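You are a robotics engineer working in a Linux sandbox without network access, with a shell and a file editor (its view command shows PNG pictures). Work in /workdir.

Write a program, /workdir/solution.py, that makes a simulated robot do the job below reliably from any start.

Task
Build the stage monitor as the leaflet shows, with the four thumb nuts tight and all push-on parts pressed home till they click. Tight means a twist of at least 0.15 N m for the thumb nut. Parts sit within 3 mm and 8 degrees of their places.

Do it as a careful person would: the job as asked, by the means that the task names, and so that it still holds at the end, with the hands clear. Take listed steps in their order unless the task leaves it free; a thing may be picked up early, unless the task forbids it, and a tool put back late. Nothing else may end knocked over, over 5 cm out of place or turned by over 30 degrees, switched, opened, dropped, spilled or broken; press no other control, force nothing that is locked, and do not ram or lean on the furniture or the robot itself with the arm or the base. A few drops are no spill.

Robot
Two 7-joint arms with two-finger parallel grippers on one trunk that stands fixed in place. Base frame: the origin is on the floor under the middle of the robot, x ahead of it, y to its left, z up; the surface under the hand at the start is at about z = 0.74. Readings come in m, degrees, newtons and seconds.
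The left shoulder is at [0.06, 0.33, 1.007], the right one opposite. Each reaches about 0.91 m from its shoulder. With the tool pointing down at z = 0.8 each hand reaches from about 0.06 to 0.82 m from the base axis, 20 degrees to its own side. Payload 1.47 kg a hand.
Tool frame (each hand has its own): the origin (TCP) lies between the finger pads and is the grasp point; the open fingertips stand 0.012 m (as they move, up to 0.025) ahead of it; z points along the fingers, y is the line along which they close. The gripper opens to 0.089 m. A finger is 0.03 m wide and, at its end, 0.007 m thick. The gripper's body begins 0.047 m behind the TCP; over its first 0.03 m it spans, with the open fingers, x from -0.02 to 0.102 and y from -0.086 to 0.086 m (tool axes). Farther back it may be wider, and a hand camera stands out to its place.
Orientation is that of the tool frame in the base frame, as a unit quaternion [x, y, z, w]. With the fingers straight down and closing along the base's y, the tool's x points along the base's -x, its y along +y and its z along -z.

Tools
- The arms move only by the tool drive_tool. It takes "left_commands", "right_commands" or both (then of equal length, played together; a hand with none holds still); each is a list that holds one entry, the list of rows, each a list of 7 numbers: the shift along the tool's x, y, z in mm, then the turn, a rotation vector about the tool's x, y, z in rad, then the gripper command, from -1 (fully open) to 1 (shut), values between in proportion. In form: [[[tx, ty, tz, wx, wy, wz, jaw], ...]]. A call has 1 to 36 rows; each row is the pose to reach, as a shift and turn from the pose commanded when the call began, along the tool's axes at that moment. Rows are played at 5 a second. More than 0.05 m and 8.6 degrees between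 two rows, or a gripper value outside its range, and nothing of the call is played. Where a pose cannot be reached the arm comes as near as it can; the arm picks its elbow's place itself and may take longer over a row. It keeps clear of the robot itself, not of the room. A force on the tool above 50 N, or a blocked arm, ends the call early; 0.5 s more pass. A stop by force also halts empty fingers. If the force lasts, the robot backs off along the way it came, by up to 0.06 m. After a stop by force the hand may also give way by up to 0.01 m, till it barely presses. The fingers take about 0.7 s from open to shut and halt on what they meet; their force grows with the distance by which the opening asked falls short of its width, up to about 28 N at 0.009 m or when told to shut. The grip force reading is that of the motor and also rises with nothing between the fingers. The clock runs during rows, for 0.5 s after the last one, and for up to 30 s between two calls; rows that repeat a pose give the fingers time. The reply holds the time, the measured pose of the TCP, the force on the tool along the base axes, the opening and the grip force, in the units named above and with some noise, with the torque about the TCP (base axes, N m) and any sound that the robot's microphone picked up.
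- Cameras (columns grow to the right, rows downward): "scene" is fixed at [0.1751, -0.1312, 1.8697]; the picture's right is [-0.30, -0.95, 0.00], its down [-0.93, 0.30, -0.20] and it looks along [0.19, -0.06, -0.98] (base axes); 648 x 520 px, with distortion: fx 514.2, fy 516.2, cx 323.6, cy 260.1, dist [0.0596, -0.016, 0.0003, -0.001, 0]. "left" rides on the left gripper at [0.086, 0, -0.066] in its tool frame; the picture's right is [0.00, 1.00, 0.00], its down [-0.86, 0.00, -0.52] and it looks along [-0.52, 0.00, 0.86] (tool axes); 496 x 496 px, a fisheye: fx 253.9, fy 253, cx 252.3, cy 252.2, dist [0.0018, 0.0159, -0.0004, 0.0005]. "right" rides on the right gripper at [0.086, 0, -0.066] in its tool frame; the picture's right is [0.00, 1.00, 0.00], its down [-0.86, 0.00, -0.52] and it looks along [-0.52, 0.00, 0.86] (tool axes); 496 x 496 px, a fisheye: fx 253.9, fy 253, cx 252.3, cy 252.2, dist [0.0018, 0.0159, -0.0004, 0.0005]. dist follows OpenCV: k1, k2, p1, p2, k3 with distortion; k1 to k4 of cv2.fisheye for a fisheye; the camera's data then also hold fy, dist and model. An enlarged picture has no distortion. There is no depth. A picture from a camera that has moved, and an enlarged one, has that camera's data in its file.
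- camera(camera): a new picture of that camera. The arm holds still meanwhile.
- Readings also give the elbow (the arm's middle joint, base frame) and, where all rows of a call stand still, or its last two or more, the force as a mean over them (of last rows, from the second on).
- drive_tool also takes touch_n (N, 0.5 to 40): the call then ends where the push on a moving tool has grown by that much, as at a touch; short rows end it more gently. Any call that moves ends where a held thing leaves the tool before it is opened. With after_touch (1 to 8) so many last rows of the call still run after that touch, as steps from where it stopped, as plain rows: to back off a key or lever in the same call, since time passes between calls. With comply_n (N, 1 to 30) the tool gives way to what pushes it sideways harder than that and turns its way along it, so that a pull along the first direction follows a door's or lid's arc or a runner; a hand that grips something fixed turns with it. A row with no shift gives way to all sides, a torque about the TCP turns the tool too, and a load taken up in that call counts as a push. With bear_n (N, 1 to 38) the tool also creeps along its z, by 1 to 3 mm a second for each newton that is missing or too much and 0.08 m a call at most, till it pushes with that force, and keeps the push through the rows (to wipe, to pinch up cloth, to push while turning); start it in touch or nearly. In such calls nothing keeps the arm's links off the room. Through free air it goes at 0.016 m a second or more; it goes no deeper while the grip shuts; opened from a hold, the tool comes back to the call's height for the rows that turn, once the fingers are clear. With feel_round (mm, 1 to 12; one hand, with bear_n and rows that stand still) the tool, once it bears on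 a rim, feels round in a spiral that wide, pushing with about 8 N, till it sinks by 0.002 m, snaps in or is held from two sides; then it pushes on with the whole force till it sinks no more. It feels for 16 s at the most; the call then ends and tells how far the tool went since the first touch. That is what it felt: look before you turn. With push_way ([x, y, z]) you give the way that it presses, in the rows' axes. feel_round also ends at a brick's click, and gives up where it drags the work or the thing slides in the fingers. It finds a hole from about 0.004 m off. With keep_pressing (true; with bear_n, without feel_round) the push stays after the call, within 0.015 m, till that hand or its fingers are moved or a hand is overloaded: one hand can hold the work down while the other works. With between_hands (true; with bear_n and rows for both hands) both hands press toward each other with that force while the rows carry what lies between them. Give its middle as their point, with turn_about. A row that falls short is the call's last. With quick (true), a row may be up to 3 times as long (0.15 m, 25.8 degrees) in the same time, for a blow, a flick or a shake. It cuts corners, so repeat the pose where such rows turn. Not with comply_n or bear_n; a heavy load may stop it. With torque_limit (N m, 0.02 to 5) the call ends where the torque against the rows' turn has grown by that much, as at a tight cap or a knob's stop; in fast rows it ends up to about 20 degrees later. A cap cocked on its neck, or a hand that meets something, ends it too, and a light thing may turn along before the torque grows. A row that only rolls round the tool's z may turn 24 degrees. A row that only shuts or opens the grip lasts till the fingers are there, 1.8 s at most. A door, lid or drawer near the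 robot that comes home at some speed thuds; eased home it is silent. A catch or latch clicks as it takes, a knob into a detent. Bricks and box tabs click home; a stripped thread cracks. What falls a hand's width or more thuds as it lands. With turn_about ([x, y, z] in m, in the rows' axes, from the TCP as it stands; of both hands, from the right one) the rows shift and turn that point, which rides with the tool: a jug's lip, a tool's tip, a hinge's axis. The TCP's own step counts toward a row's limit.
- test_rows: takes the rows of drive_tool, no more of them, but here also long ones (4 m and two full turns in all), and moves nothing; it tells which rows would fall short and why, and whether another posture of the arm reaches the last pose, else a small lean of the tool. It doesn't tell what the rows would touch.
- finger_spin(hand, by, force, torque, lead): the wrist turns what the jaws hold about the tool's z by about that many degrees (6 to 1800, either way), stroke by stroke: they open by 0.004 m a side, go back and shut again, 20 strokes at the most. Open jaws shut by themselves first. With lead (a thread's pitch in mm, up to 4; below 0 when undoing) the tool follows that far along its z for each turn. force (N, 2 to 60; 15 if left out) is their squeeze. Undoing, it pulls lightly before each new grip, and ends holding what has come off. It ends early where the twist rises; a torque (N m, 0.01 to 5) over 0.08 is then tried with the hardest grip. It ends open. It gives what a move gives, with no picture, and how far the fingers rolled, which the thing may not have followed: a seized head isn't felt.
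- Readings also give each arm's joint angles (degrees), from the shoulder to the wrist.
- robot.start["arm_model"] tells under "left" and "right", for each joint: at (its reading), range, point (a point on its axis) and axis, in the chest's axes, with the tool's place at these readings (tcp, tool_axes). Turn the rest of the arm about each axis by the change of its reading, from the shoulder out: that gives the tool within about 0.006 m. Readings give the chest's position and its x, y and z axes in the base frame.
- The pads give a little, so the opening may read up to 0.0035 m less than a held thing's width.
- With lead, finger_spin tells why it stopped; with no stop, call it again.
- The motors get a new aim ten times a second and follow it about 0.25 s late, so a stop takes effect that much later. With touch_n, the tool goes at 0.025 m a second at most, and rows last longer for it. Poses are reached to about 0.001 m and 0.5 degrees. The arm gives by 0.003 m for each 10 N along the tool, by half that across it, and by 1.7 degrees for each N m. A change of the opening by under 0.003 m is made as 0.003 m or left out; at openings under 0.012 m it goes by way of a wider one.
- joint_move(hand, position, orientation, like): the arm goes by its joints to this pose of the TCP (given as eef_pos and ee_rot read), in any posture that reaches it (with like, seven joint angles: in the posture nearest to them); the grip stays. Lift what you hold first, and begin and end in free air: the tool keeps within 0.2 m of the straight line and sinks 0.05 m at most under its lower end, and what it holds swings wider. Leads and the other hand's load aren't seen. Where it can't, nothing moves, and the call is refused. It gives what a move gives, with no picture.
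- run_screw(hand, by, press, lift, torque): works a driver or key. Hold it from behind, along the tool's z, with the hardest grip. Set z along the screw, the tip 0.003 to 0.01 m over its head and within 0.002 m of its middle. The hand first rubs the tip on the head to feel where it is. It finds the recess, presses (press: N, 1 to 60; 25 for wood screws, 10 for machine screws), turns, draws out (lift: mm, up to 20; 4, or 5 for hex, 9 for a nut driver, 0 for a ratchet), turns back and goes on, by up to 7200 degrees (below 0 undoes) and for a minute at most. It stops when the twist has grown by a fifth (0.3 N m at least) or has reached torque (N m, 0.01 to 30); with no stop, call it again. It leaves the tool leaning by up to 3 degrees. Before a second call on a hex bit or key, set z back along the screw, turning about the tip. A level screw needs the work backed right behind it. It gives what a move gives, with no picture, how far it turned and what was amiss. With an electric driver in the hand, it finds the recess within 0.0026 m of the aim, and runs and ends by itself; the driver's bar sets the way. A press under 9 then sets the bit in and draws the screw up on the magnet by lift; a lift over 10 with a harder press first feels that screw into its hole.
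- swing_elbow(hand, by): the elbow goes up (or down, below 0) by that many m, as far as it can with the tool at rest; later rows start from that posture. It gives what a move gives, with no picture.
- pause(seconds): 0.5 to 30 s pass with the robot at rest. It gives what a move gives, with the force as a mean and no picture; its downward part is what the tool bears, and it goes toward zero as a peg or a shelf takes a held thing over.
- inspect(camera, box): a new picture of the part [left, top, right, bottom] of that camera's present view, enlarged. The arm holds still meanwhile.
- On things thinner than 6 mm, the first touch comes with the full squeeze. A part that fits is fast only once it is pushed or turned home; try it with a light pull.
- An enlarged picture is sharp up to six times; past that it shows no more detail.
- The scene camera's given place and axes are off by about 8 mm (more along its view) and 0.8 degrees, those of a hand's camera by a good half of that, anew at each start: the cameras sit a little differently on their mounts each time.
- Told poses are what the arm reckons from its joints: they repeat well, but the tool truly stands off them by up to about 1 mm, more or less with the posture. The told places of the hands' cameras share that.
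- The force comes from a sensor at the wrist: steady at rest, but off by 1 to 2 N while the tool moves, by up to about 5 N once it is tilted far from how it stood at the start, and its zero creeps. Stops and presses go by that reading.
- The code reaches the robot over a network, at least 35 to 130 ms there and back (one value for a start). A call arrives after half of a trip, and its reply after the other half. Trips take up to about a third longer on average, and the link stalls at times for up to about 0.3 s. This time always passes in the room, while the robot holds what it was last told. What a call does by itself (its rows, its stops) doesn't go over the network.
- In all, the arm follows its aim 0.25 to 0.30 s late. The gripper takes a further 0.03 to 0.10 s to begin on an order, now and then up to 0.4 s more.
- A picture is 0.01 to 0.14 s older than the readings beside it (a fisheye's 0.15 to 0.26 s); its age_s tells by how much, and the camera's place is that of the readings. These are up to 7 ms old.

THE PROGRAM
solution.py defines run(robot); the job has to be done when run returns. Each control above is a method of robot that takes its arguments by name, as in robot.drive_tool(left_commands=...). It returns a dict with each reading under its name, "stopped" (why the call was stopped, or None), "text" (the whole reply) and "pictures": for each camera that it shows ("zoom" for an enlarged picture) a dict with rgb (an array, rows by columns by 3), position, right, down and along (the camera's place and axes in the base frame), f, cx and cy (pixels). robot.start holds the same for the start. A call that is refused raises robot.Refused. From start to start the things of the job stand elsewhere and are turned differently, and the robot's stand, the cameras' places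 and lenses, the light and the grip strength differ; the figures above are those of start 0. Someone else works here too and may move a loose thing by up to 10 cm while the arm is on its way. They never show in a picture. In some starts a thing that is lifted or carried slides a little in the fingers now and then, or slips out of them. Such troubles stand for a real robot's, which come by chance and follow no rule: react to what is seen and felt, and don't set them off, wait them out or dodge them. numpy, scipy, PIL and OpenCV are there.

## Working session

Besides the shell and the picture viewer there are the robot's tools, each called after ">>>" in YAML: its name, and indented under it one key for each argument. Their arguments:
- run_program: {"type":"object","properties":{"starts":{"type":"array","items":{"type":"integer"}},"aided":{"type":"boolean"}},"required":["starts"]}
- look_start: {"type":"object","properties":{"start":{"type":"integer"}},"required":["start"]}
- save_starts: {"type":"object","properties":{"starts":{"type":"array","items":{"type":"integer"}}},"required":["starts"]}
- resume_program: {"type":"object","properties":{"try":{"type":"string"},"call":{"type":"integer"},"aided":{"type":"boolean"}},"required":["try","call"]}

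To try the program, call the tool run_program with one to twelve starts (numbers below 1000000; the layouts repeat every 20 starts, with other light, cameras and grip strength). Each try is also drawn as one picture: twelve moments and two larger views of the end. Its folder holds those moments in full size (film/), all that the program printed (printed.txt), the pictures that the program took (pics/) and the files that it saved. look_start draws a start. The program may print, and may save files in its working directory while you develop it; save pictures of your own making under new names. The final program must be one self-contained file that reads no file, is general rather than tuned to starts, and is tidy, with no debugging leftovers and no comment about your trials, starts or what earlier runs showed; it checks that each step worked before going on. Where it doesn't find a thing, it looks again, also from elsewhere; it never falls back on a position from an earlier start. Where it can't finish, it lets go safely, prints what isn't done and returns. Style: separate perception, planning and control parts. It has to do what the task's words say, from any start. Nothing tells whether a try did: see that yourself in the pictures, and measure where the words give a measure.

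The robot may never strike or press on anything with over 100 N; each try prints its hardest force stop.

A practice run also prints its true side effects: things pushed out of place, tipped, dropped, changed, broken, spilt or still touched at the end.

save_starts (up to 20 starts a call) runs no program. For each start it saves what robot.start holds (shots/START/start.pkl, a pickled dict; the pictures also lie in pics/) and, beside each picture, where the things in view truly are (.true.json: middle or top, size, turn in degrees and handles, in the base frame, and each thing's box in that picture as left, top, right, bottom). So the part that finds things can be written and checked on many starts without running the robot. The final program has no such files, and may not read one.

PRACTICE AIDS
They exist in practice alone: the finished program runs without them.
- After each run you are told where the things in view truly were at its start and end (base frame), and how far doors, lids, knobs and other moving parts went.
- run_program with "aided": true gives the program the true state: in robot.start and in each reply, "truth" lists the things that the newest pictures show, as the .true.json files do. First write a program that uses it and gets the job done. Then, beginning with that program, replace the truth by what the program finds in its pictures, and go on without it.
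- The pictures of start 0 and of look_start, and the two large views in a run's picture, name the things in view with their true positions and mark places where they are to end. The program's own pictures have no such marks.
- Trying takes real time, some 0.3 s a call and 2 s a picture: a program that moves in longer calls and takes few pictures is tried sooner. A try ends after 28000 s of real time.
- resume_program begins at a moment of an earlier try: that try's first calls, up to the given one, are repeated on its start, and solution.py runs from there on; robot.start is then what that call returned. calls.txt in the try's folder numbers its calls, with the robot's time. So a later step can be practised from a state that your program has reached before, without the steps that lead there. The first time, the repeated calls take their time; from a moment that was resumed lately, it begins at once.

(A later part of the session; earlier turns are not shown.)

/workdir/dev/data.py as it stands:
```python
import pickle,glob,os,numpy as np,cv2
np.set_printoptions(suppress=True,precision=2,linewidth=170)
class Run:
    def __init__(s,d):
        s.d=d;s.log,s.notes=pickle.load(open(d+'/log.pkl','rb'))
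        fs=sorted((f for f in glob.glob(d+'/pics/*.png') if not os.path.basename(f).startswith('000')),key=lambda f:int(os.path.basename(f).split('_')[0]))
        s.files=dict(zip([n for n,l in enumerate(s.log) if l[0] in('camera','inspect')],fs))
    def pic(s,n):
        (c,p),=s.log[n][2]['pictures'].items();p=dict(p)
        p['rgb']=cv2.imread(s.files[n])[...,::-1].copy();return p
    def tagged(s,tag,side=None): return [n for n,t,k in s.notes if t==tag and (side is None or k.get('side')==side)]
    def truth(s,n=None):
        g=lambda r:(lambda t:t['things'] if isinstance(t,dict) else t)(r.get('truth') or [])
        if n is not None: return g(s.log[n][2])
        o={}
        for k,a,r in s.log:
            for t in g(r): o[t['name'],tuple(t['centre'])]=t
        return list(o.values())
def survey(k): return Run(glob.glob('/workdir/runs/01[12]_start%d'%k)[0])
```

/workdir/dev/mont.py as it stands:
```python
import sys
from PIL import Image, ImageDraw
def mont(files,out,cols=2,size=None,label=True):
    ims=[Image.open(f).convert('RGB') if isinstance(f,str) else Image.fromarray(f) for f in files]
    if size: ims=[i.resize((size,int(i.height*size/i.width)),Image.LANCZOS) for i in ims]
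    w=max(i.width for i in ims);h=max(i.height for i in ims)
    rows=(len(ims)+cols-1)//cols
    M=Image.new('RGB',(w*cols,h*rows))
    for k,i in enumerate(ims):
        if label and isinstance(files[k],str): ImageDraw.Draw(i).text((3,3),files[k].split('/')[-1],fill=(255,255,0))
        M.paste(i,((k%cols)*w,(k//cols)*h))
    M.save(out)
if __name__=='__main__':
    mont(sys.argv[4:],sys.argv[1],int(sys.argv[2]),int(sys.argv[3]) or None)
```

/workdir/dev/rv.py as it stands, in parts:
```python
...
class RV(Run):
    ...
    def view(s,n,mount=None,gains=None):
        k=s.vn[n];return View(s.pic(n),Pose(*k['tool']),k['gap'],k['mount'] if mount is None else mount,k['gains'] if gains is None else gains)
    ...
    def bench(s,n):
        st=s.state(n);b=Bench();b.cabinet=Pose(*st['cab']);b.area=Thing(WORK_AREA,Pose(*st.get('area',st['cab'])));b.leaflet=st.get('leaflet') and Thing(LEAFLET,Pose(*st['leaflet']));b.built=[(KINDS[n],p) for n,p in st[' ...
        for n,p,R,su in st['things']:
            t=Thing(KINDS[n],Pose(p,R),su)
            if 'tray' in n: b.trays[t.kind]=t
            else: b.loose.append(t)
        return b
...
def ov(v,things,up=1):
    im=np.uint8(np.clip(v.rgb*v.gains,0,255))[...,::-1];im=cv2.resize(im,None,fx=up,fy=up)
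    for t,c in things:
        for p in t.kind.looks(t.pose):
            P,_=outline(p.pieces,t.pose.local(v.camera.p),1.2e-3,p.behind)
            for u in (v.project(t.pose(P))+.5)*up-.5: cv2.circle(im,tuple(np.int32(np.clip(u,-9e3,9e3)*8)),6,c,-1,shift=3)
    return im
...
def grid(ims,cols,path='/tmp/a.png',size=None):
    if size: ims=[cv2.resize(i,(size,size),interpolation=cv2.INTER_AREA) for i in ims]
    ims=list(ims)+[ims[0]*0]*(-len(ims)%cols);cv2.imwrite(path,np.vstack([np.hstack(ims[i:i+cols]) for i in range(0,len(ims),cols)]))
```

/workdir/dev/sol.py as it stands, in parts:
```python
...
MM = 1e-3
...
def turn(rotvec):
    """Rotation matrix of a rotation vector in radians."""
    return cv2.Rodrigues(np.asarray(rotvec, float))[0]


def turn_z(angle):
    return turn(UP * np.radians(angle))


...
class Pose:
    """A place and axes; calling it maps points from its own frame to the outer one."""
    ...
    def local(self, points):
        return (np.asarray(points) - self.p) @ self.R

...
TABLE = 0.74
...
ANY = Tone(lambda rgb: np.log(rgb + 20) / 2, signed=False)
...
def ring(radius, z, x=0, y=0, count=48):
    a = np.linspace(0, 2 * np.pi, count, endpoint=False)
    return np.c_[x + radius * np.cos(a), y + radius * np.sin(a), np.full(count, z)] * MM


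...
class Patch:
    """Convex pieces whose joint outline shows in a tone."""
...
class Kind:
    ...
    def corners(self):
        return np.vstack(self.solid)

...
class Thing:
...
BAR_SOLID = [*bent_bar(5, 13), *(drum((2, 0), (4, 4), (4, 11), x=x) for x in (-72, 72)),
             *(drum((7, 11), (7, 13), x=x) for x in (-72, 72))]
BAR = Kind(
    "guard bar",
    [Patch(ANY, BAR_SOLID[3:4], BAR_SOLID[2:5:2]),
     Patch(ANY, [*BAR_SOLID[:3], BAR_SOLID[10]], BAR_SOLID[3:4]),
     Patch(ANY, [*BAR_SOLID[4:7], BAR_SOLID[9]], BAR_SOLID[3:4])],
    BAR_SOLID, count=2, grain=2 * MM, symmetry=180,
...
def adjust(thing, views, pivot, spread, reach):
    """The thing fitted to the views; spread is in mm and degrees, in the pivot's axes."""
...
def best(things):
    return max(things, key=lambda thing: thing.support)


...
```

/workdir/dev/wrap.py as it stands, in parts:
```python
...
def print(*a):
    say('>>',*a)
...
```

View /tmp/a.png

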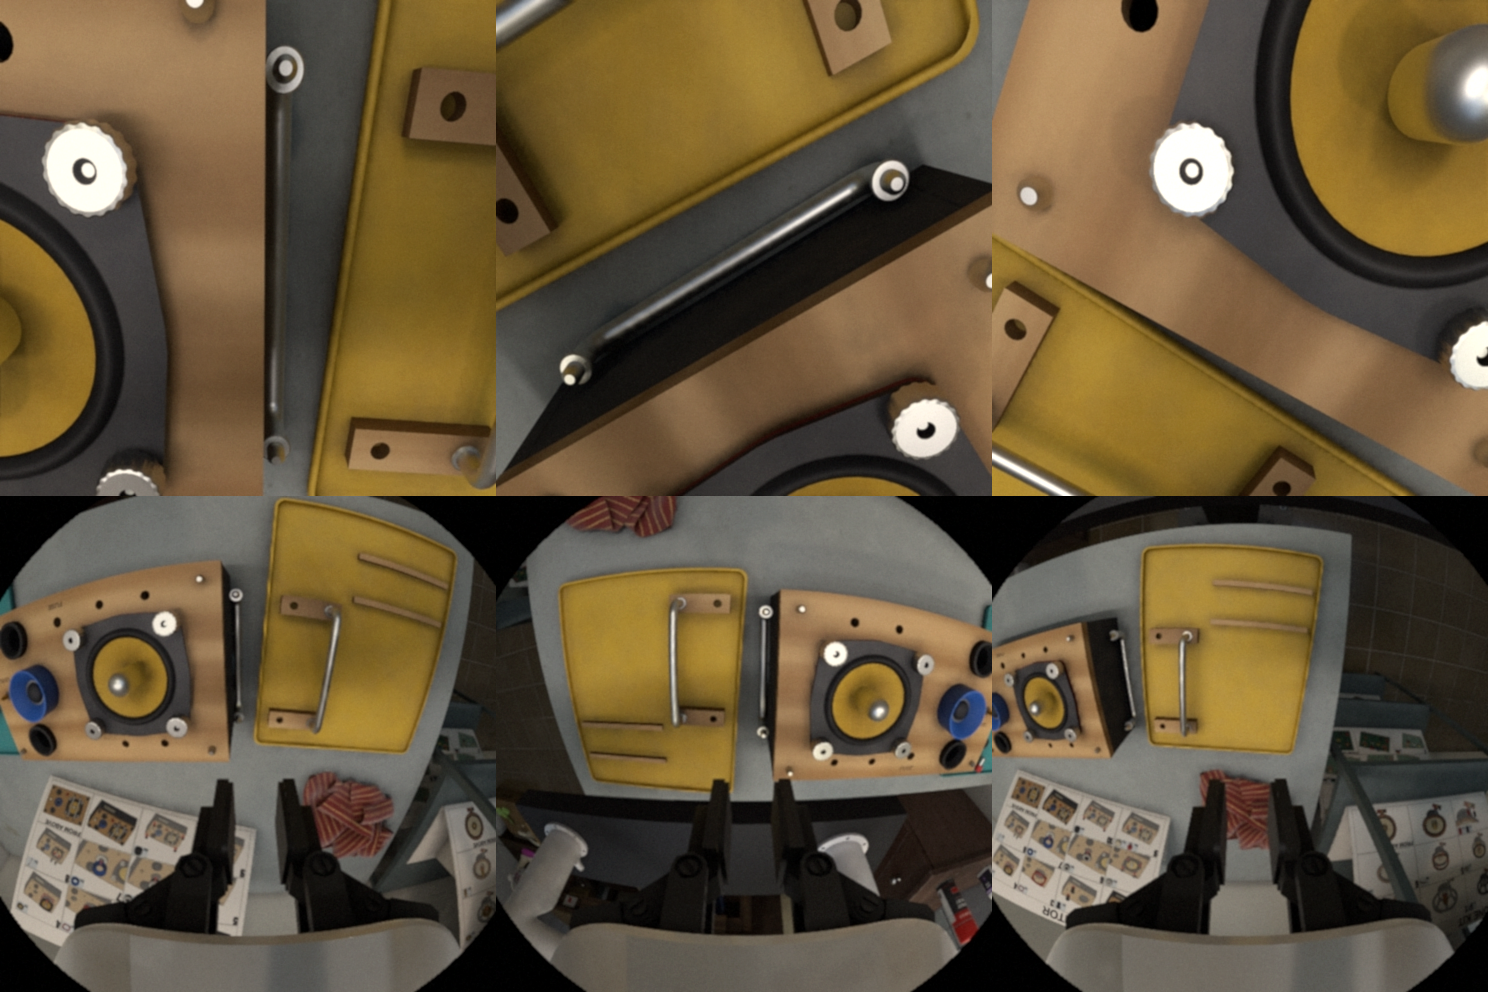

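```bash
cd /workdir && awk '/==== guard bar/{f=1} f' runs/025_start155/log.txt | grep -a "^# \(admit\|study\)" | grep -av "\[45. -4[678] 77" | awk '{print}' | grep -a "\[4[0-9][0-9] -1[2-6][0-9] 7\|admit" | cut -c1-130 | head -24; cat > /tmp/v.py <<'E'
from rv import *
r=RV('025_start155');b=r.bench(500);print(b.cabinet.p,b.cabinet.heading)
V=[r.view(n) for n in(544,548)]
res=[]
for name,P in(('lying',BAR.lying),('patches',BAR.patches),('collar',[Patch(ANY,BAR_SOLID[3:4],BAR_SOLID[2:5:2]),*(Patch(ANY,[ring(7,11,x)],[BAR_SOLID[7+k]]) for k,x in enumerate((-72,72)))])):
    K=replace(BAR,lying=P)
    fits=[]
    for x in(-15,-5,5,15,25):
      for t in(160,170):
        R=turn_z(b.cabinet.heading)@turn([np.radians(t),0,0])
        c=b.cabinet((x*MM,.164,0));foot=(K.corners@R.T)[:,2].min()
        p=Pose(np.r_[c[:2]-(R@K.middle)[:2],TABLE-foot],R)
        fits.append(adjust(Thing(K,p),V,Pose(p(K.middle)),(8,5,2,10,2,4),6*MM))
    f=best(fits);print(name,np.round([x.support for x in fits],2),b.cabinet.local(f.middle)*1e3,f.tilt,f.pose.heading,b.cabinet.local(f.pose((0,0,.041)))*1e3)
    res+= [ov(v,[(f,(0,255,0))]) for v in V]
grid(res,6,size=300)
E
dev/py /tmp/v.py
```

```text
# study guard bar [446 -158 751] t69 s0.36 [544, 548, 552] -> guard bar [440 -159 876] t22 s0.37 24.7s
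# admit guard bar [685 -385 763] t0 s0.51
# study guard bar [447 -158 751] t67 s0.36 [2578, 2582, 2586] -> guard bar [441 -159 876] t22 s0.34 23.9s
# admit guard bar [668 -447 762] t1 s0.51
[ 0.44 -0.3   0.84] 0.21852329967068804
lying [0.17 0.22 0.21 0.23 0.18 0.31 0.18 0.17 0.15 0.12] [  4.69 160.98 -77.06] 174.90295936209085 -0.5313546718672478 [  4.7  159.39 -94.99]
patches [0.45 0.45 0.47 0.47 0.48 0.52 0.49 0.52 0.43 0.48] [  5.21 162.2  -76.69] 167.41303518132108 0.027192792385748156 [  5.27 158.28 -94.26]
collar [0.42 0.44 0.47 0.45 0.45 0.44 0.47 0.48 0.42 0.41] [ 14.91 161.29 -76.54] 170.56898867790935 0.17985939488052097 [ 14.96 158.34 -94.3 ]
```

View /tmp/a.png

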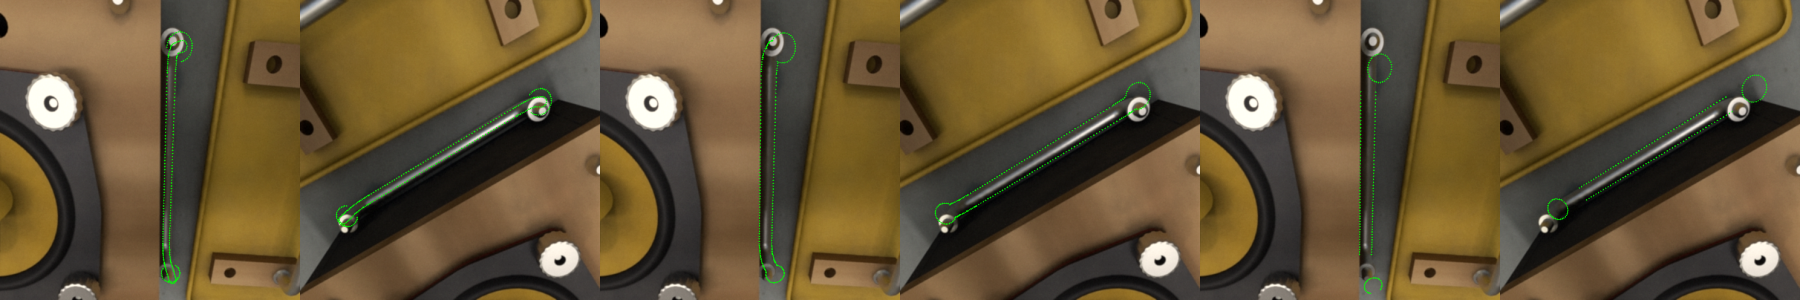

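```bash
cd /workdir; wc -l src/*; cat src/f_scout.py
```

```text
   112 src/a_geometry.py
   352 src/b_things.py
   202 src/c1_view.py
   191 src/c2_find.py
   223 src/c3_bench.py
    98 src/d1_kin.py
   428 src/d2_plan.py
   209 src/e_hand.py
   173 src/f_scout.py
   349 src/g_job.py
  2337 total
# ======================================================================================
# The job
# ======================================================================================

class Scout:
    """Sends the hands' cameras round the table to find what is on it."""

    # In the base frame: x, y, the tool's heading and the hand.
    OVERVIEWS = [(0.5, -0.25, 180, "right"), (0.45, -0.2, -90, "right"), (0.5, 0.1, 180, "left"),
                 (0.45, -0.5, 180, "right")]
    # Over the cabinet: the way along it, the tool's heading and its height.
    CALIBRATION_VIEWS = [(0, 180, 1.05), (-0.07, -90, 0.98), (0.05, 0, 1.05), (0.07, 90, 0.98),
                         (-0.05, -135, 1.0)]
    # From a tray's middle: ahead, away from the cabinet, the tool's heading and its height.
    TRAY_VIEWS = [(0, 0.03, 180, 1.05), (0, 0, 0, 1.0), (-0.1, 0.15, 180, 1.0),
                  (0.1, 0.15, 180, 1.0), (0.14, -0.1, 180, 1.0), (-0.14, -0.1, 90, 1.0),
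                  (0, 0, -90, 0.96)]
    # From the cabinet's middle: ahead, to the left and the tool's heading.
    CABINET_VIEWS = [(0, 0, 180), (0, 0, 0), (-0.15, -0.07, 180), (-0.15, 0.07, 180),
                     (0.15, -0.05, -90), (0.15, 0.05, 90)]

    def __init__(self, crew):
        self.crew, self.bench = crew, crew.bench
        self.calibrated = set()
        self.vain_rounds = 0  # how often in a row it has looked everywhere without success

    def get_bearings(self):
        """Finds the cabinet, calibrates both cameras on it, and finds the trays and the parts."""
        for side in TRAYS:
            if side not in self.calibrated:
                if not self.calibrated:
                    self.find_cabinet()
                self.calibrate(side)
                self.survey_tray(SEARCH_ORDER, side, self.TRAY_VIEWS[0], thorough=False)
        self.find(SEARCH_ORDER)

    def find_cabinet(self):
        bench = self.bench
        for x, y, heading, side in self.OVERVIEWS:
            centre = np.array([x, y, CABINET_TOP])
            camera = self.crew.look_at(centre, heading, 1.1, side)
            if camera is None:
                continue
            guesses = match(CABINET, camera.wide, centre, 0.22, 0.2 if bench.built else 0.35)
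            poses = [guess.pose for guess in guesses[:4]]
            if poses and not self.calibrated:
                bench.cabinet, bench.area = poses[0], Thing(WORK_AREA, poses[0])
                return
            poses = [pose for pose in poses if abs(wrap(pose.heading - bench.cabinet.heading)) < 60]
            if poses and bench.sight_cabinet(camera.wide, bench.cabinet.p, guesses=poses):
                return
        raise Mishap("the cabinet is not to be seen")

    def calibrate(self, side):
        """Learns how the camera sits on its mount, and where the cabinet is, from several sides."""
        bench, hand, wides, views = self.bench, self.crew.call(side), [], []
        hand.set_gap(0)
        hand.camera.mount = np.zeros(6)
        for along, heading, height in self.CALIBRATION_VIEWS:
            if camera := self.crew.look_at(bench.cabinet((0, along, 0)), heading, height, side):
                if not wides:
                    camera.gains = camera.wide.gains = colour_gains(camera.wide, bench.cabinet)
                wides.append(camera.wide)
                views += [camera.zoom(bench.cabinet((0, y, 0)), 0.11) for y in (-0.075, 0.075)]
        spread = 2 * MM if self.calibrated else 10 * MM
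        mount, cabinet, support = calibrate(views, bench.cabinet, spread)
        if np.median(support) < 0.4:
            self.calibrated.clear()
            raise Mishap(f"the {side} camera does not show the cabinet clearly")
        hand.camera.mount, bench.cabinet = mount, cabinet
        bench.leaflet = bench.leaflet or find_leaflet(wides, cabinet)
        self.calibrated.add(side)

    def find(self, kinds):
        """Looks round till no part of these kinds is missing, in the likeliest places first."""
        near = self.bench.last_seen

        def missing(side=None):
            return any(self.bench.missing(kind) for kind in kinds if side in (None, kind.side))

        for heading in (180, 0):
            if near is not None and missing():
                level = self.bench.level(near)
                self.survey(kinds, np.r_[near[:2], level], heading, level + 0.25)
        views = self.TRAY_VIEWS if near is not None else [*self.TRAY_VIEWS[1:], self.TRAY_VIEWS[0]]
        skipped = []
        for side, view in itertools.product(TRAYS, views):
            if missing(side):
                self.survey_tray(kinds, side, view)
            else:
                skipped.append((side, view))
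        for x, y, heading in self.CABINET_VIEWS:
            if missing():
                target = self.bench.cabinet((x, y, 0))
                self.survey(kinds, np.r_[target[:2], self.bench.level(target)], heading, 1.05)
        for side, view in skipped:
            if missing():
                self.survey_tray(kinds, side, view)
        self.bench.phantoms.clear()
        self.vain_rounds = self.vain_rounds + 1 if missing() else 0

    def survey_tray(self, kinds, side, view, thorough=True):
        bench, outward = self.bench, 1 if side == "left" else -1
        ahead, away, heading, height = view
        tray = bench.trays.get(TRAYS[side])
        middle = tray.pose.p if tray else bench.area.pose((0, 0.3 * outward, 0))
        target = np.array([middle[0] + ahead, middle[1] + away * outward, TRAY_FLOOR])
        if camera := self.crew.look_at(target, heading, height, side):
            if tray is None or view is self.TRAY_VIEWS[0]:
                bench.find_tray(camera, TRAYS[side], middle)
            self.search(kinds, camera, target, thorough)

    def survey(self, kinds, target, heading, height):
        if camera := self.crew.look_at(target, heading, height):
            self.search(kinds, camera, target, thorough=True)

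    def search(self, kinds, camera, target, thorough):
        """Searches the camera's view round the target for missing parts of these kinds.

        A thorough search also takes in the cabinet's top and things that have tumbled.
        Parts of other kinds are noted where they are plain to see.
        """
        bench = self.bench
        near_cabinet = np.linalg.norm((target - bench.cabinet.p)[:2]) < 0.25
        bench.check(camera)
        for kind in SEARCH_ORDER:
            sought = thorough and kind in kinds
            if sought or kind.side == camera.side:
                bench.search(camera, kind, np.r_[target[:2], TRAY_FLOOR], sought)
            if sought and kind.circle and bench.missing(kind):
                bench.search_leaning(camera, kind, target)
            if sought and near_cabinet:
                bench.search(camera, kind, bench.cabinet.at_height(CABINET_TOP).p, sought)
        doubts, bench.doubts, wide = bench.doubts, [], camera.wide
        for doubt in sorted(doubts, key=lambda doubt: -doubt.support):
            if (doubt.kind in kinds and bench.missing(doubt.kind)
                    and not any(clash(doubt, thing, wide) for thing in bench.loose)):
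                self.study(doubt, wide)

    def study(self, doubt, wide):
        """Takes in a thing that one view suggests, if close looks from three sides bear it out."""
        views = [camera.close_up(doubt) for camera in self.crew.look_round(doubt.middle, 3)]
        thing = triangulate(doubt, views, self.bench.level(doubt.middle)) if views else doubt
        if thing.support > thing.kind.least_support + self.caution(thing):
            self.bench.admit(thing, wide)
        else:
            self.bench.phantoms.append(replace(doubt, support=0))

    def caution(self, thing):
        """The extra support that a tumbled shiny part needs, as glints can look like one.

        It is less near where the part was lost, and after each search that was in vain.
        """
        if not (thing.has_tumbled and thing.kind.shiny):
            return 0
        near = self.bench.last_seen
        distance = np.inf if near is None else np.linalg.norm((thing.middle - near)[:2])
        return max(np.interp(distance, (0.06, 0.15), (0.07, 0.19)) - 0.08 * self.vain_rounds, 0)

    def confirm(self, kind, place):
        """Whether a look from one side or another shows the part in its seat."""
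        for _ in range(2):
            sighted = False
            for camera in self.crew.look_round(self.bench.seat(place).p, 3):
                sighted |= self.bench.sight_cabinet(camera.wide, self.bench.seat(place).p)
                if self.bench.shows_seated(camera, kind, place):
                    return True
            if sighted:
                break
            self.find_cabinet()
        return False
```

```bash
cd /workdir; cat src/c2_find.py src/c3_bench.py
```

```text
def plan_view(view, centre, half, grain):
    """The picture laid on the level plane through centre, and where it shows that plane."""
    count = int(np.ceil(half / grain))
    ticks = (np.arange(4 * count + 2) - 2 * count - 0.5) * grain / 2
    x, y = np.meshgrid(ticks, ticks)
    points = view.camera.local(centre + np.dstack([x, y, np.zeros_like(x)]))
    pixels = view.pixels(points)
    rgb = cv2.resize(view.colours(pixels), None, fx=0.5, fy=0.5, interpolation=cv2.INTER_AREA)
    return rgb, view.frames(pixels[::2, ::2]) & view.unhidden(points[::2, ::2], 5 * MM)


def edge_directions(rgb, tone):
    """Per pixel a complex number of size up to 1: the way out of the tone's material.

    Where the tone has no sign, the two sides are alike, so the angle is doubled.
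    """
    layers = np.maximum(tone.measure(rgb), tone.least)
    down, right = np.gradient(cv2.GaussianBlur(np.float32(layers), (0, 0), 1.1), axis=(0, 1))
    slope = -(right + 1j * down)
    if not tone.signed:
        squared = (slope ** 2).mean(-1)
        return squared / (abs(squared) + 0.012 ** 2)
    return slope / np.hypot(abs(slope), 0.02)


def resting_poses(kind, rest, centre):
    """The kind in every heading, with its middle over centre, at rest on the level of centre."""
    tilt, lift = rest
    span = 360 if tilt % 180 else kind.symmetry
    count = int(np.ceil(np.radians(span) * kind.size / (2.4 * kind.grain))) or 1
    for yaw in np.arange(count) * span / count:
        R = turn_z(yaw) @ turn([np.radians(tilt), 0, 0])
        foot = 0 if kind is CABINET else (kind.corners @ R.T)[:, 2].min()
        yield Pose(centre - np.r_[(R @ kind.middle)[:2], foot - lift * MM], R)


def stencils(kind, pose, eye, plane, wing):
    """By tone, the edge directions that the kind would show in a plan view round plane."""
    def laid_flat(points):
        points = pose(points)
        flat = eye + (points - eye) * (plane[2] - eye[2]) / (points[:, 2:] - eye[2]) - plane
        return (flat[:, 0] + 1j * flat[:, 1]) / kind.grain

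    patches = [patch for patch in kind.looks(pose) if patch.shows_to(pose.local(eye))]
    drawn = {patch.tone: np.zeros((2 * wing + 1,) * 2, complex) for patch in patches}
    for patch in patches:
        points, outward = outline(patch.pieces, pose.local(eye), kind.grain, patch.behind)
        at = laid_flat(points)
        along = laid_flat(points + np.cross(unit(points - pose.local(eye)), outward) * MM) - at
        cells = [np.clip(np.rint(v).astype(int) + wing, 0, 2 * wing) for v in (at.imag, at.real)]
        across = 1j * along / abs(along)
        np.add.at(drawn[patch.tone], tuple(cells), across if patch.tone.signed else across ** 2)
    total = sum(abs(stencil).sum() for stencil in drawn.values())
    return {tone: stencil / total for tone, stencil in drawn.items()}


def two_layers(image):
    return np.float32(np.dstack([image.real, image.imag]))


def match(kind, view, centre, radius, least, rests=None):
    """Guesses at the kind in the square round centre whose outlines score at least so much."""
    plane = centre + UP * max(kind.middle[2], 0)
    wing = int(1.5 * kind.size / kind.grain) + 2
    rgb, shown = plan_view(view, plane, radius + wing * kind.grain, kind.grain)
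    main = kind.patches[0].tone
    if main.signed and (shown & (main.measure(rgb) > main.least + 0.08)).sum() < 20:
        return []
    fields = {tone: two_layers(edge_directions(rgb, tone) * shown)
              for tone in {patch.tone for patch in (*kind.patches, *kind.lying)}}
    guesses = []
    for rest in rests or kind.rests:
        poses = list(resting_poses(kind, rest, centre))
        scores = np.array([
            sum(cv2.matchTemplate(fields[tone], two_layers(stencil), cv2.TM_CCORR)
                for tone, stencil in stencils(kind, pose, view.camera.p, plane, wing).items())
            for pose in poses])
        peaks = scores >= ndimage.maximum_filter(scores, (9, 7, 7),
                                                 mode=("wrap", "nearest", "nearest"))
        for k, i, j in np.argwhere(peaks & (scores > least)):
            shift = (np.array([j, i]) - scores.shape[1] // 2) * kind.grain
            guesses.append(Thing(kind, poses[k].shifted([*shift, 0]), scores[k, i, j]))
    return sorted(guesses, key=lambda guess: -guess.support)


def match_circle(kind, view, centre):
    """For each blob that may be the plate's circle, leaning any way, the poses that explain it."""
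    (tone, radius, height), eye, found = kind.circle, view.camera.p, []
    rgb, shown = plan_view(view, centre, 0.28, kind.grain)
    blobs = np.uint8(shown & (tone.measure(rgb) > tone.least + 0.08))
    for contour in cv2.findContours(blobs, cv2.RETR_LIST, cv2.CHAIN_APPROX_NONE)[0]:
        if cv2.contourArea(contour) < (radius * MM / kind.grain) ** 2:
            continue
        points = centre + np.c_[contour[:, 0] - len(rgb) // 2, np.zeros(len(contour))] * kind.grain
        sight = Pose(eye, turn_onto(UP, unit(points.mean(0) - eye)))
        rays = sight.local(points)
        rays /= rays[:, 2:]
        middle, (minor, major), angle = cv2.fitEllipse(np.float32(rays[:, :2]))
        spokes = (rays - np.r_[middle, 1]) @ turn_z(angle)
        radii = np.linalg.norm(spokes[:, :2] / (minor, major), axis=1)
        place, slant = np.r_[middle, 1] * 2 * radius * MM / major, np.arccos(min(minor / major, 1))
        if radii.std() < 0.03 and TABLE - 0.03 < sight(place)[2] < CABINET_TOP + 0.06:
            turns = [turn_z(angle) @ turn((0, np.pi + lean, 0)) @ turn_z(spin)
                     for lean in (slant, -slant) for spin in range(0, kind.symmetry, 15)]
            found.append([sight @ Pose(place, R) @ Pose(-UP * height * MM) for R in turns])
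    return found


def refine(thing, views, reach, rise=1.5):
    """A thing at rest, fitted to the views; it may be higher or lower than thought by rise mm."""
    lean = 8 if 15 < thing.tilt < 165 else 1 if thing.kind.hold else 0
    return adjust(thing, views, Pose(thing.middle), (10, 10, rise, lean, lean, 8), reach)


def identify(kind, view, point, level, rests):
    """Fits of the kind, at rest on that level, where a close view shows the point; best first."""
    fits, ray = [], point - view.camera.p
    for rest in rests:
        height = next(resting_poses(kind, rest, UP * level))(kind.middle)[2]
        centre = point + ray * (height - point[2]) / ray[2]
        guesses = match(kind, view, np.r_[centre[:2], level], 0.008 + kind.size / 5, 0.2, [rest])
        fits += [refine(guess, [view], 2.2 * kind.grain) for guess in guesses[:3]
                 if guess.support > guesses[0].support - 0.15]
    return sorted(fits, key=oddness)


def oddness(thing):
    """Lower for a better fit; of two that look alike, the one that is the right way up wins."""
    return thing.tilt / 1800 - thing.support


def mouth_contrast(thing, view):
    """How clearly the mouth of the underside shows anywhere near the middle of that face."""
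    centres = block(*[np.arange(-3.5, 3.6, 0.2)] * 2, (0,))[:, None]
    inner, outer = (ANY.measure(view.colours(view.project(thing.pose(centres + ring(radius, 0)))))
                    for radius in thing.kind.mouth)
    return np.percentile(np.linalg.norm(inner - outer, axis=-1), 40, axis=1).max()


def is_reversed(thing, view):
    """Whether the end of a small part that a close view shows is in fact its other one."""
    slant = angle_between(thing.pose.axis, view.camera.p - thing.middle)
    if not thing.kind.mouth or 62 < slant < 118:
        return False
    if slant < 90:
        return mouth_contrast(thing.reversed, view) > 0.21
    return mouth_contrast(thing, view) < 0.17


def triangulate(thing, views, level):
    """The thing in whatever pose agrees best with close views from several sides."""
    kind, starts = thing.kind, [thing]
    steepest = max(tilt for tilt, _ in (*kind.rests, *kind.tumbles))
    rests = [(tilt, 0) for tilt in range(0, 181, 20) if tilt < steepest + 20]
    for view in views:
        for fit in identify(kind, view, thing.middle, level, rests)[:3]:
            nearer = unit(view.camera.p - fit.middle)
            starts += [Thing(kind, fit.pose.shifted(nearer * step * MM)) for step in (0, 6, 12, 20)]
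    fits = [adjust(start, views, Pose(start.middle), (5, 5, 5, 15, 15, 15), 4 * MM)
            for start in starts]
    return min(fits, key=oddness)


def find_leaflet(views, cabinet):
    """The leaflet that stands behind the cabinet, known by its white margins, or None."""
    grain, half = 4 * MM, 0.32
    centre = cabinet.at_height(TABLE).p + (0.14 + half, 0, 0)
    margins = False
    for view in views:
        rgb, shown = plan_view(view, centre, half, grain)
        level = rgb.min(-1)
        grey = shown & (level > 0.8 * rgb.max(-1)) & (level > 0.6 * WOOD.min())
        busy = cv2.morphologyEx(np.log(level + 20), cv2.MORPH_GRADIENT, np.ones((3, 3))) > 0.15
        thin = level > 1.25 * cv2.morphologyEx(level, cv2.MORPH_OPEN, np.ones((9, 9)))
        margins |= grey & busy & thin
    groups = ndimage.label(ndimage.binary_dilation(margins, iterations=2))[0] * margins
    sizes = np.bincount(groups.ravel())[1:]
    if not len(sizes) or sizes.max() < 300:
        return None
    cells = np.argwhere(groups == sizes.argmax() + 1)[:, ::-1] - len(margins) // 2
    points = centre + np.c_[cells * grain, np.zeros(len(cells))]

    def foot(heading):
        local = points @ turn_z(heading)
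        return local[local[:, 0] < np.percentile(local[:, 0], 0.3) + 0.012]

    heading = max(np.arange(-35, 35.1, 0.5), key=lambda heading: len(foot(heading)))
    low, high = foot(heading).min(0), foot(heading).max(0)
    return Thing(LEAFLET, Pose(R=turn_z(heading)) @ Pose((low[0], (low[1] + high[1]) / 2, TABLE)))


class Camera:
    """The camera of one hand, with what has been learnt about its mount and its colours."""

    def __init__(self, robot, side):
        self.robot, self.side = robot, side
        self.mount, self.gains = np.zeros(6), np.ones(3)
        self.wide = None

    def glance(self, tool, gap):
        picture = self.robot.camera(camera=self.side)["pictures"][self.side]
        self.wide = View(picture, tool, gap, self.mount, self.gains)
        return self.wide

    def zoom(self, point, half):
        """An enlarged view of a ball round the point, from where the last glance was taken."""
        wide, edge = self.wide, len(self.wide.rgb)
        seen = wide.camera.local(point)
        pixels = wide.pixels(seen + ring(half / MM, 0) @ turn_onto(UP, unit(seen)).T)
        radius = np.clip(np.ptp(pixels, axis=0).max() / 2, 0.07 * edge, 0.36 * edge)
        centre = np.clip((pixels.min(0) + pixels.max(0)) / 2, radius, edge - radius)
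        box = [int(value) for value in (*(centre - radius), *(centre + radius))]
        picture = self.robot.inspect(camera=self.side, box=box)["pictures"]["zoom"]
        return View(picture, wide.tool, wide.gap, self.mount, self.gains)

    def close_up(self, thing):
        return self.zoom(thing.middle, thing.kind.size + 0.015)


FAINT_SUPPORT, AMPLE_SUPPORT = 0.35, 0.75


def clash(a, b, view):
    """Whether two things lay claim to the same spot of a picture."""
    def within(thing, other):
        core = view.project(thing.pose(thing.kind.core))
        return any(beyond_hull(view.project(piece), core) < 0 for piece in other.pieces)

    return (a.kind is b.kind or a.kind.size <= b.kind.size) and within(a, b) or (
        (a.kind is b.kind or b.kind.size < a.kind.size) and within(b, a))


class Bench:
    """What is known of the table: the cabinet, the leaflet, the trays and the parts."""

    def __init__(self):
        self.cabinet, self.leaflet, self.area = None, None, None
        self.cabinet_lost = False  # the last look did not show it where it was
        self.trays = {}
        self.loose = []
        self.doubts = []  # loose things that are still to be seen from other sides
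        self.phantoms = []  # what other sides did not bear out
        self.built = []  # the kind and seat of each part that is in place
        self.last_seen = None  # where the part that was last worked on was, as far as is known

    def seat(self, place):
        return self.cabinet @ Pose(np.array(place) * MM)

    @property
    def fitted(self):
        return [Thing(kind, self.seat(place)) for kind, place in self.built]

    @property
    def tall(self):
        return [Thing(CABINET, self.cabinet), *filter(None, [self.leaflet])]

    def pieces(self, without=None):
        if self.cabinet is None:
            return []
        things = [*self.tall, *self.trays.values(), *self.loose, *self.fitted]
        return [self.area.pose(KEEP_OUT),
                *(piece for thing in things if thing is not without for piece in thing.pieces)]

    def of_kind(self, kind):
        return [thing for thing in self.loose if thing.kind is kind]

    def missing(self, kind):
        return kind.count - sum(thing.kind is kind for thing in self.loose + self.fitted)

    def forget(self, thing):
        self.loose = [other for other in self.loose if other is not thing]

    def distrust(self, thing):
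        """Forgets a thing that could not be taken; the next search passes over an unlikely one."""
        self.forget(thing)
        if thing.has_tumbled:
            self.phantoms.append(replace(thing, support=0))

    def level(self, point):
        """The height of the surface under a point."""
        if Thing(CABINET, self.cabinet).covers(point):
            return CABINET_TOP
        tray = self.trays.get(TRAYS["left" if self.cabinet.local(point)[1] > 0 else "right"])
        return TRAY_FLOOR if tray is None or tray.covers(point) else TABLE

    def sight_cabinet(self, view, point, in_front=(), guesses=()):
        """Takes the cabinet's pose anew, so that it agrees with this camera round the point.

        It is looked for near where it was and at the guesses. Tells whether the view bears it out.
        """
        was = Pose(self.cabinet.at_height(CABINET_TOP).p, turn_z(self.cabinet.heading))
        hiding = [was.local(piece) for thing in (*self.fitted, *in_front) for piece in thing.pieces]
        patches = [replace(patch, behind=hiding) for patch in CABINET.patches]
        kind = replace(CABINET, patches=patches)

        def fit(pose, shift, spin, reach):
            return adjust(Thing(kind, pose), [view], Pose(pose(was.local(point))),
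                          (shift, shift, 1, 0, 0, spin), reach * MM)

        def better(now, start, margin):
            moved = fit(fit(start, 8, 3, 16).pose, 4, 2, 5)
            return moved if moved.support > now.support + margin else now

        now = better(fit(was, 2, 0.5, 3), was, 0.03)
        if now.support < 0.8:
            for start in [*guesses, *map(was.shifted, ring(14, 0, count=6))]:
                now = better(now, start, 0.12)
        self.cabinet_lost = now.support < 0.5
        if not self.cabinet_lost:
            self.cabinet = now.pose
        return not self.cabinet_lost

    def shows_seated(self, camera, kind, place):
        """Whether a close view shows the part straight in its seat, if not yet home."""
        seat = self.seat(place)
        view = camera.close_up(Thing(kind, seat))
        starts = [Thing(kind.seated, seat.shifted(UP * rise))
                  for rise in np.arange(0, kind.play + 5 * MM, 2.5 * MM)]
        fits = [adjust(start, [view], Pose(start.middle), (2, 2, 1.5, 1, 1, 1), 4 * MM)
                for start in starts]

        def offset(thing):
            return seat.local(thing.middle) - kind.middle

        fit = max(fits, key=lambda thing: thing.support - np.hypot(*offset(thing)[:2]) / 0.02)
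        return (fit.support > kind.least_support and fit.tilt < 6
                and np.hypot(*offset(fit)[:2]) < 3.5 * MM and offset(fit)[2] < kind.play + MM)

    def in_plain_view(self, thing, view):
        """Whether the thing is in the work area, near enough, and hidden by nothing large."""
        middle, seen = thing.middle, view.camera.local(thing.middle)
        ray = np.linspace(middle, view.camera.p, 80)
        hidden = any(other.covers(ray[ray[:, 2] < other.top[2]]).any() for other in self.tall
                     if other.kind is LEAFLET or middle[2] < CABINET_TOP - 0.03)
        return (self.area.covers(middle) and not hidden
                and angle_between(middle - view.camera.p, -UP) < 48
                and view.frames(view.pixels(seen)) and view.unhidden(seen, 0.01))

    def find_tray(self, camera, kind, centre):
        guesses = match(kind, camera.wide, np.r_[centre[:2], TABLE], 0.14, 0.3)[:3]
        if guesses:
            view = camera.close_up(guesses[0])
            tray = best(refine(guess, [view], 0.008, rise=0.5) for guess in guesses)
            if tray.support > 0.25:
                self.trays[kind] = tray

    def check(self, camera):
        """Forgets the loose things that are no longer where they were."""
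        for thing in self.loose:
            if self.in_plain_view(thing, camera.wide):
                now = refine(thing, [camera.close_up(thing)], 4 * MM, rise=1)
                if now.support < 0.5 * thing.support:
                    self.forget(thing)

    def search_racks(self, camera):
        """A bar can only stand upright in its rack."""
        for tray in self.trays.values():
            for seat in tray.kind.seats:
                guess = Thing(BAR, tray.pose @ Pose(np.array(seat) * MM))
                if self.missing(BAR) and self.in_plain_view(guess, camera.wide):
                    view = camera.close_up(guess)
                    thing = best(refine(Thing(BAR, guess.pose @ Pose((0, aside * MM, 0))), [view],
                                        2 * MM, rise=1) for aside in (0, -2, 2, -4, 4))
                    if thing.support > 0.6:
                        self.admit(thing, camera.wide)

    def search_leaning(self, camera, kind, centre):
        """A plate that has fallen may rest on other things at any height and slope."""
        for poses in match_circle(kind, camera.wide, centre):
            guesses = [Thing(kind, pose) for pose in poses]
            if self.in_plain_view(guesses[0], camera.wide):
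                view = camera.close_up(guesses[0])
                thing = best(adjust(guess, [view], Pose(guess.middle), (8, 8, 15, 10, 10, 10),
                                    10 * MM) for guess in guesses)
                if thing.support > FAINT_SUPPORT:
                    self.doubts.append(thing)

    def search(self, camera, kind, centre, thorough):
        """Looks for missing things of the kind on the level of centre, in the squares round it."""
        if kind is BAR:
            self.search_racks(camera)
        if not self.missing(kind):
            return
        half, wide, rests = 0.125, camera.wide, [*kind.rests, *kind.tumbles * thorough]
        guesses = [guess for x, y in itertools.product((-half, half), repeat=2)
                   for guess in match(kind, wide, centre + (x, y, 0), half, 0.3, rests)]
        on_top = centre[2] > CABINET_TOP - 0.01
        looks, tried, faint = self.missing(kind) + 5, [], []
        for guess in sorted(guesses, key=lambda guess: -guess.support):
            if len(tried) == looks or not self.missing(kind):
                break
            known = [thing for thing in self.loose + self.fitted + self.phantoms
                     if thing.kind is kind or thing.support > AMPLE_SUPPORT
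                     and (thing.kind.size < 0.05 or not on_top)]
            level = self.level(guess.pose(kind.core))
            if ((level == CABINET_TOP) == on_top and self.in_plain_view(guess, wide)
                    and not any(clash(guess, other, wide) for other in known + tried)):
                tried.append(guess)
                for thing in identify(kind, camera.close_up(guess), guess.middle, level, rests)[:1]:
                    if thing.support > AMPLE_SUPPORT and not thorough:
                        self.admit(thing, wide)
                    elif thing.support > FAINT_SUPPORT:
                        faint.append(thing)
        self.doubts += sorted(faint, key=lambda thing: -thing.support)[:self.missing(kind) + 1]

    def admit(self, thing, view):
        """Takes the thing in, in place of any that explain the same spot less well."""
        rivals = [other for other in self.loose if clash(thing, other, view)]
        rivals += [other for other in self.fitted if other.kind is not GASKET
                   and np.linalg.norm(other.middle - thing.middle) < 8 * MM]
        if self.missing(thing.kind) and all(thing.support > one.support + 0.1 for one in rivals):
            self.loose = [other for other in self.loose if other not in rivals] + [thing]
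```

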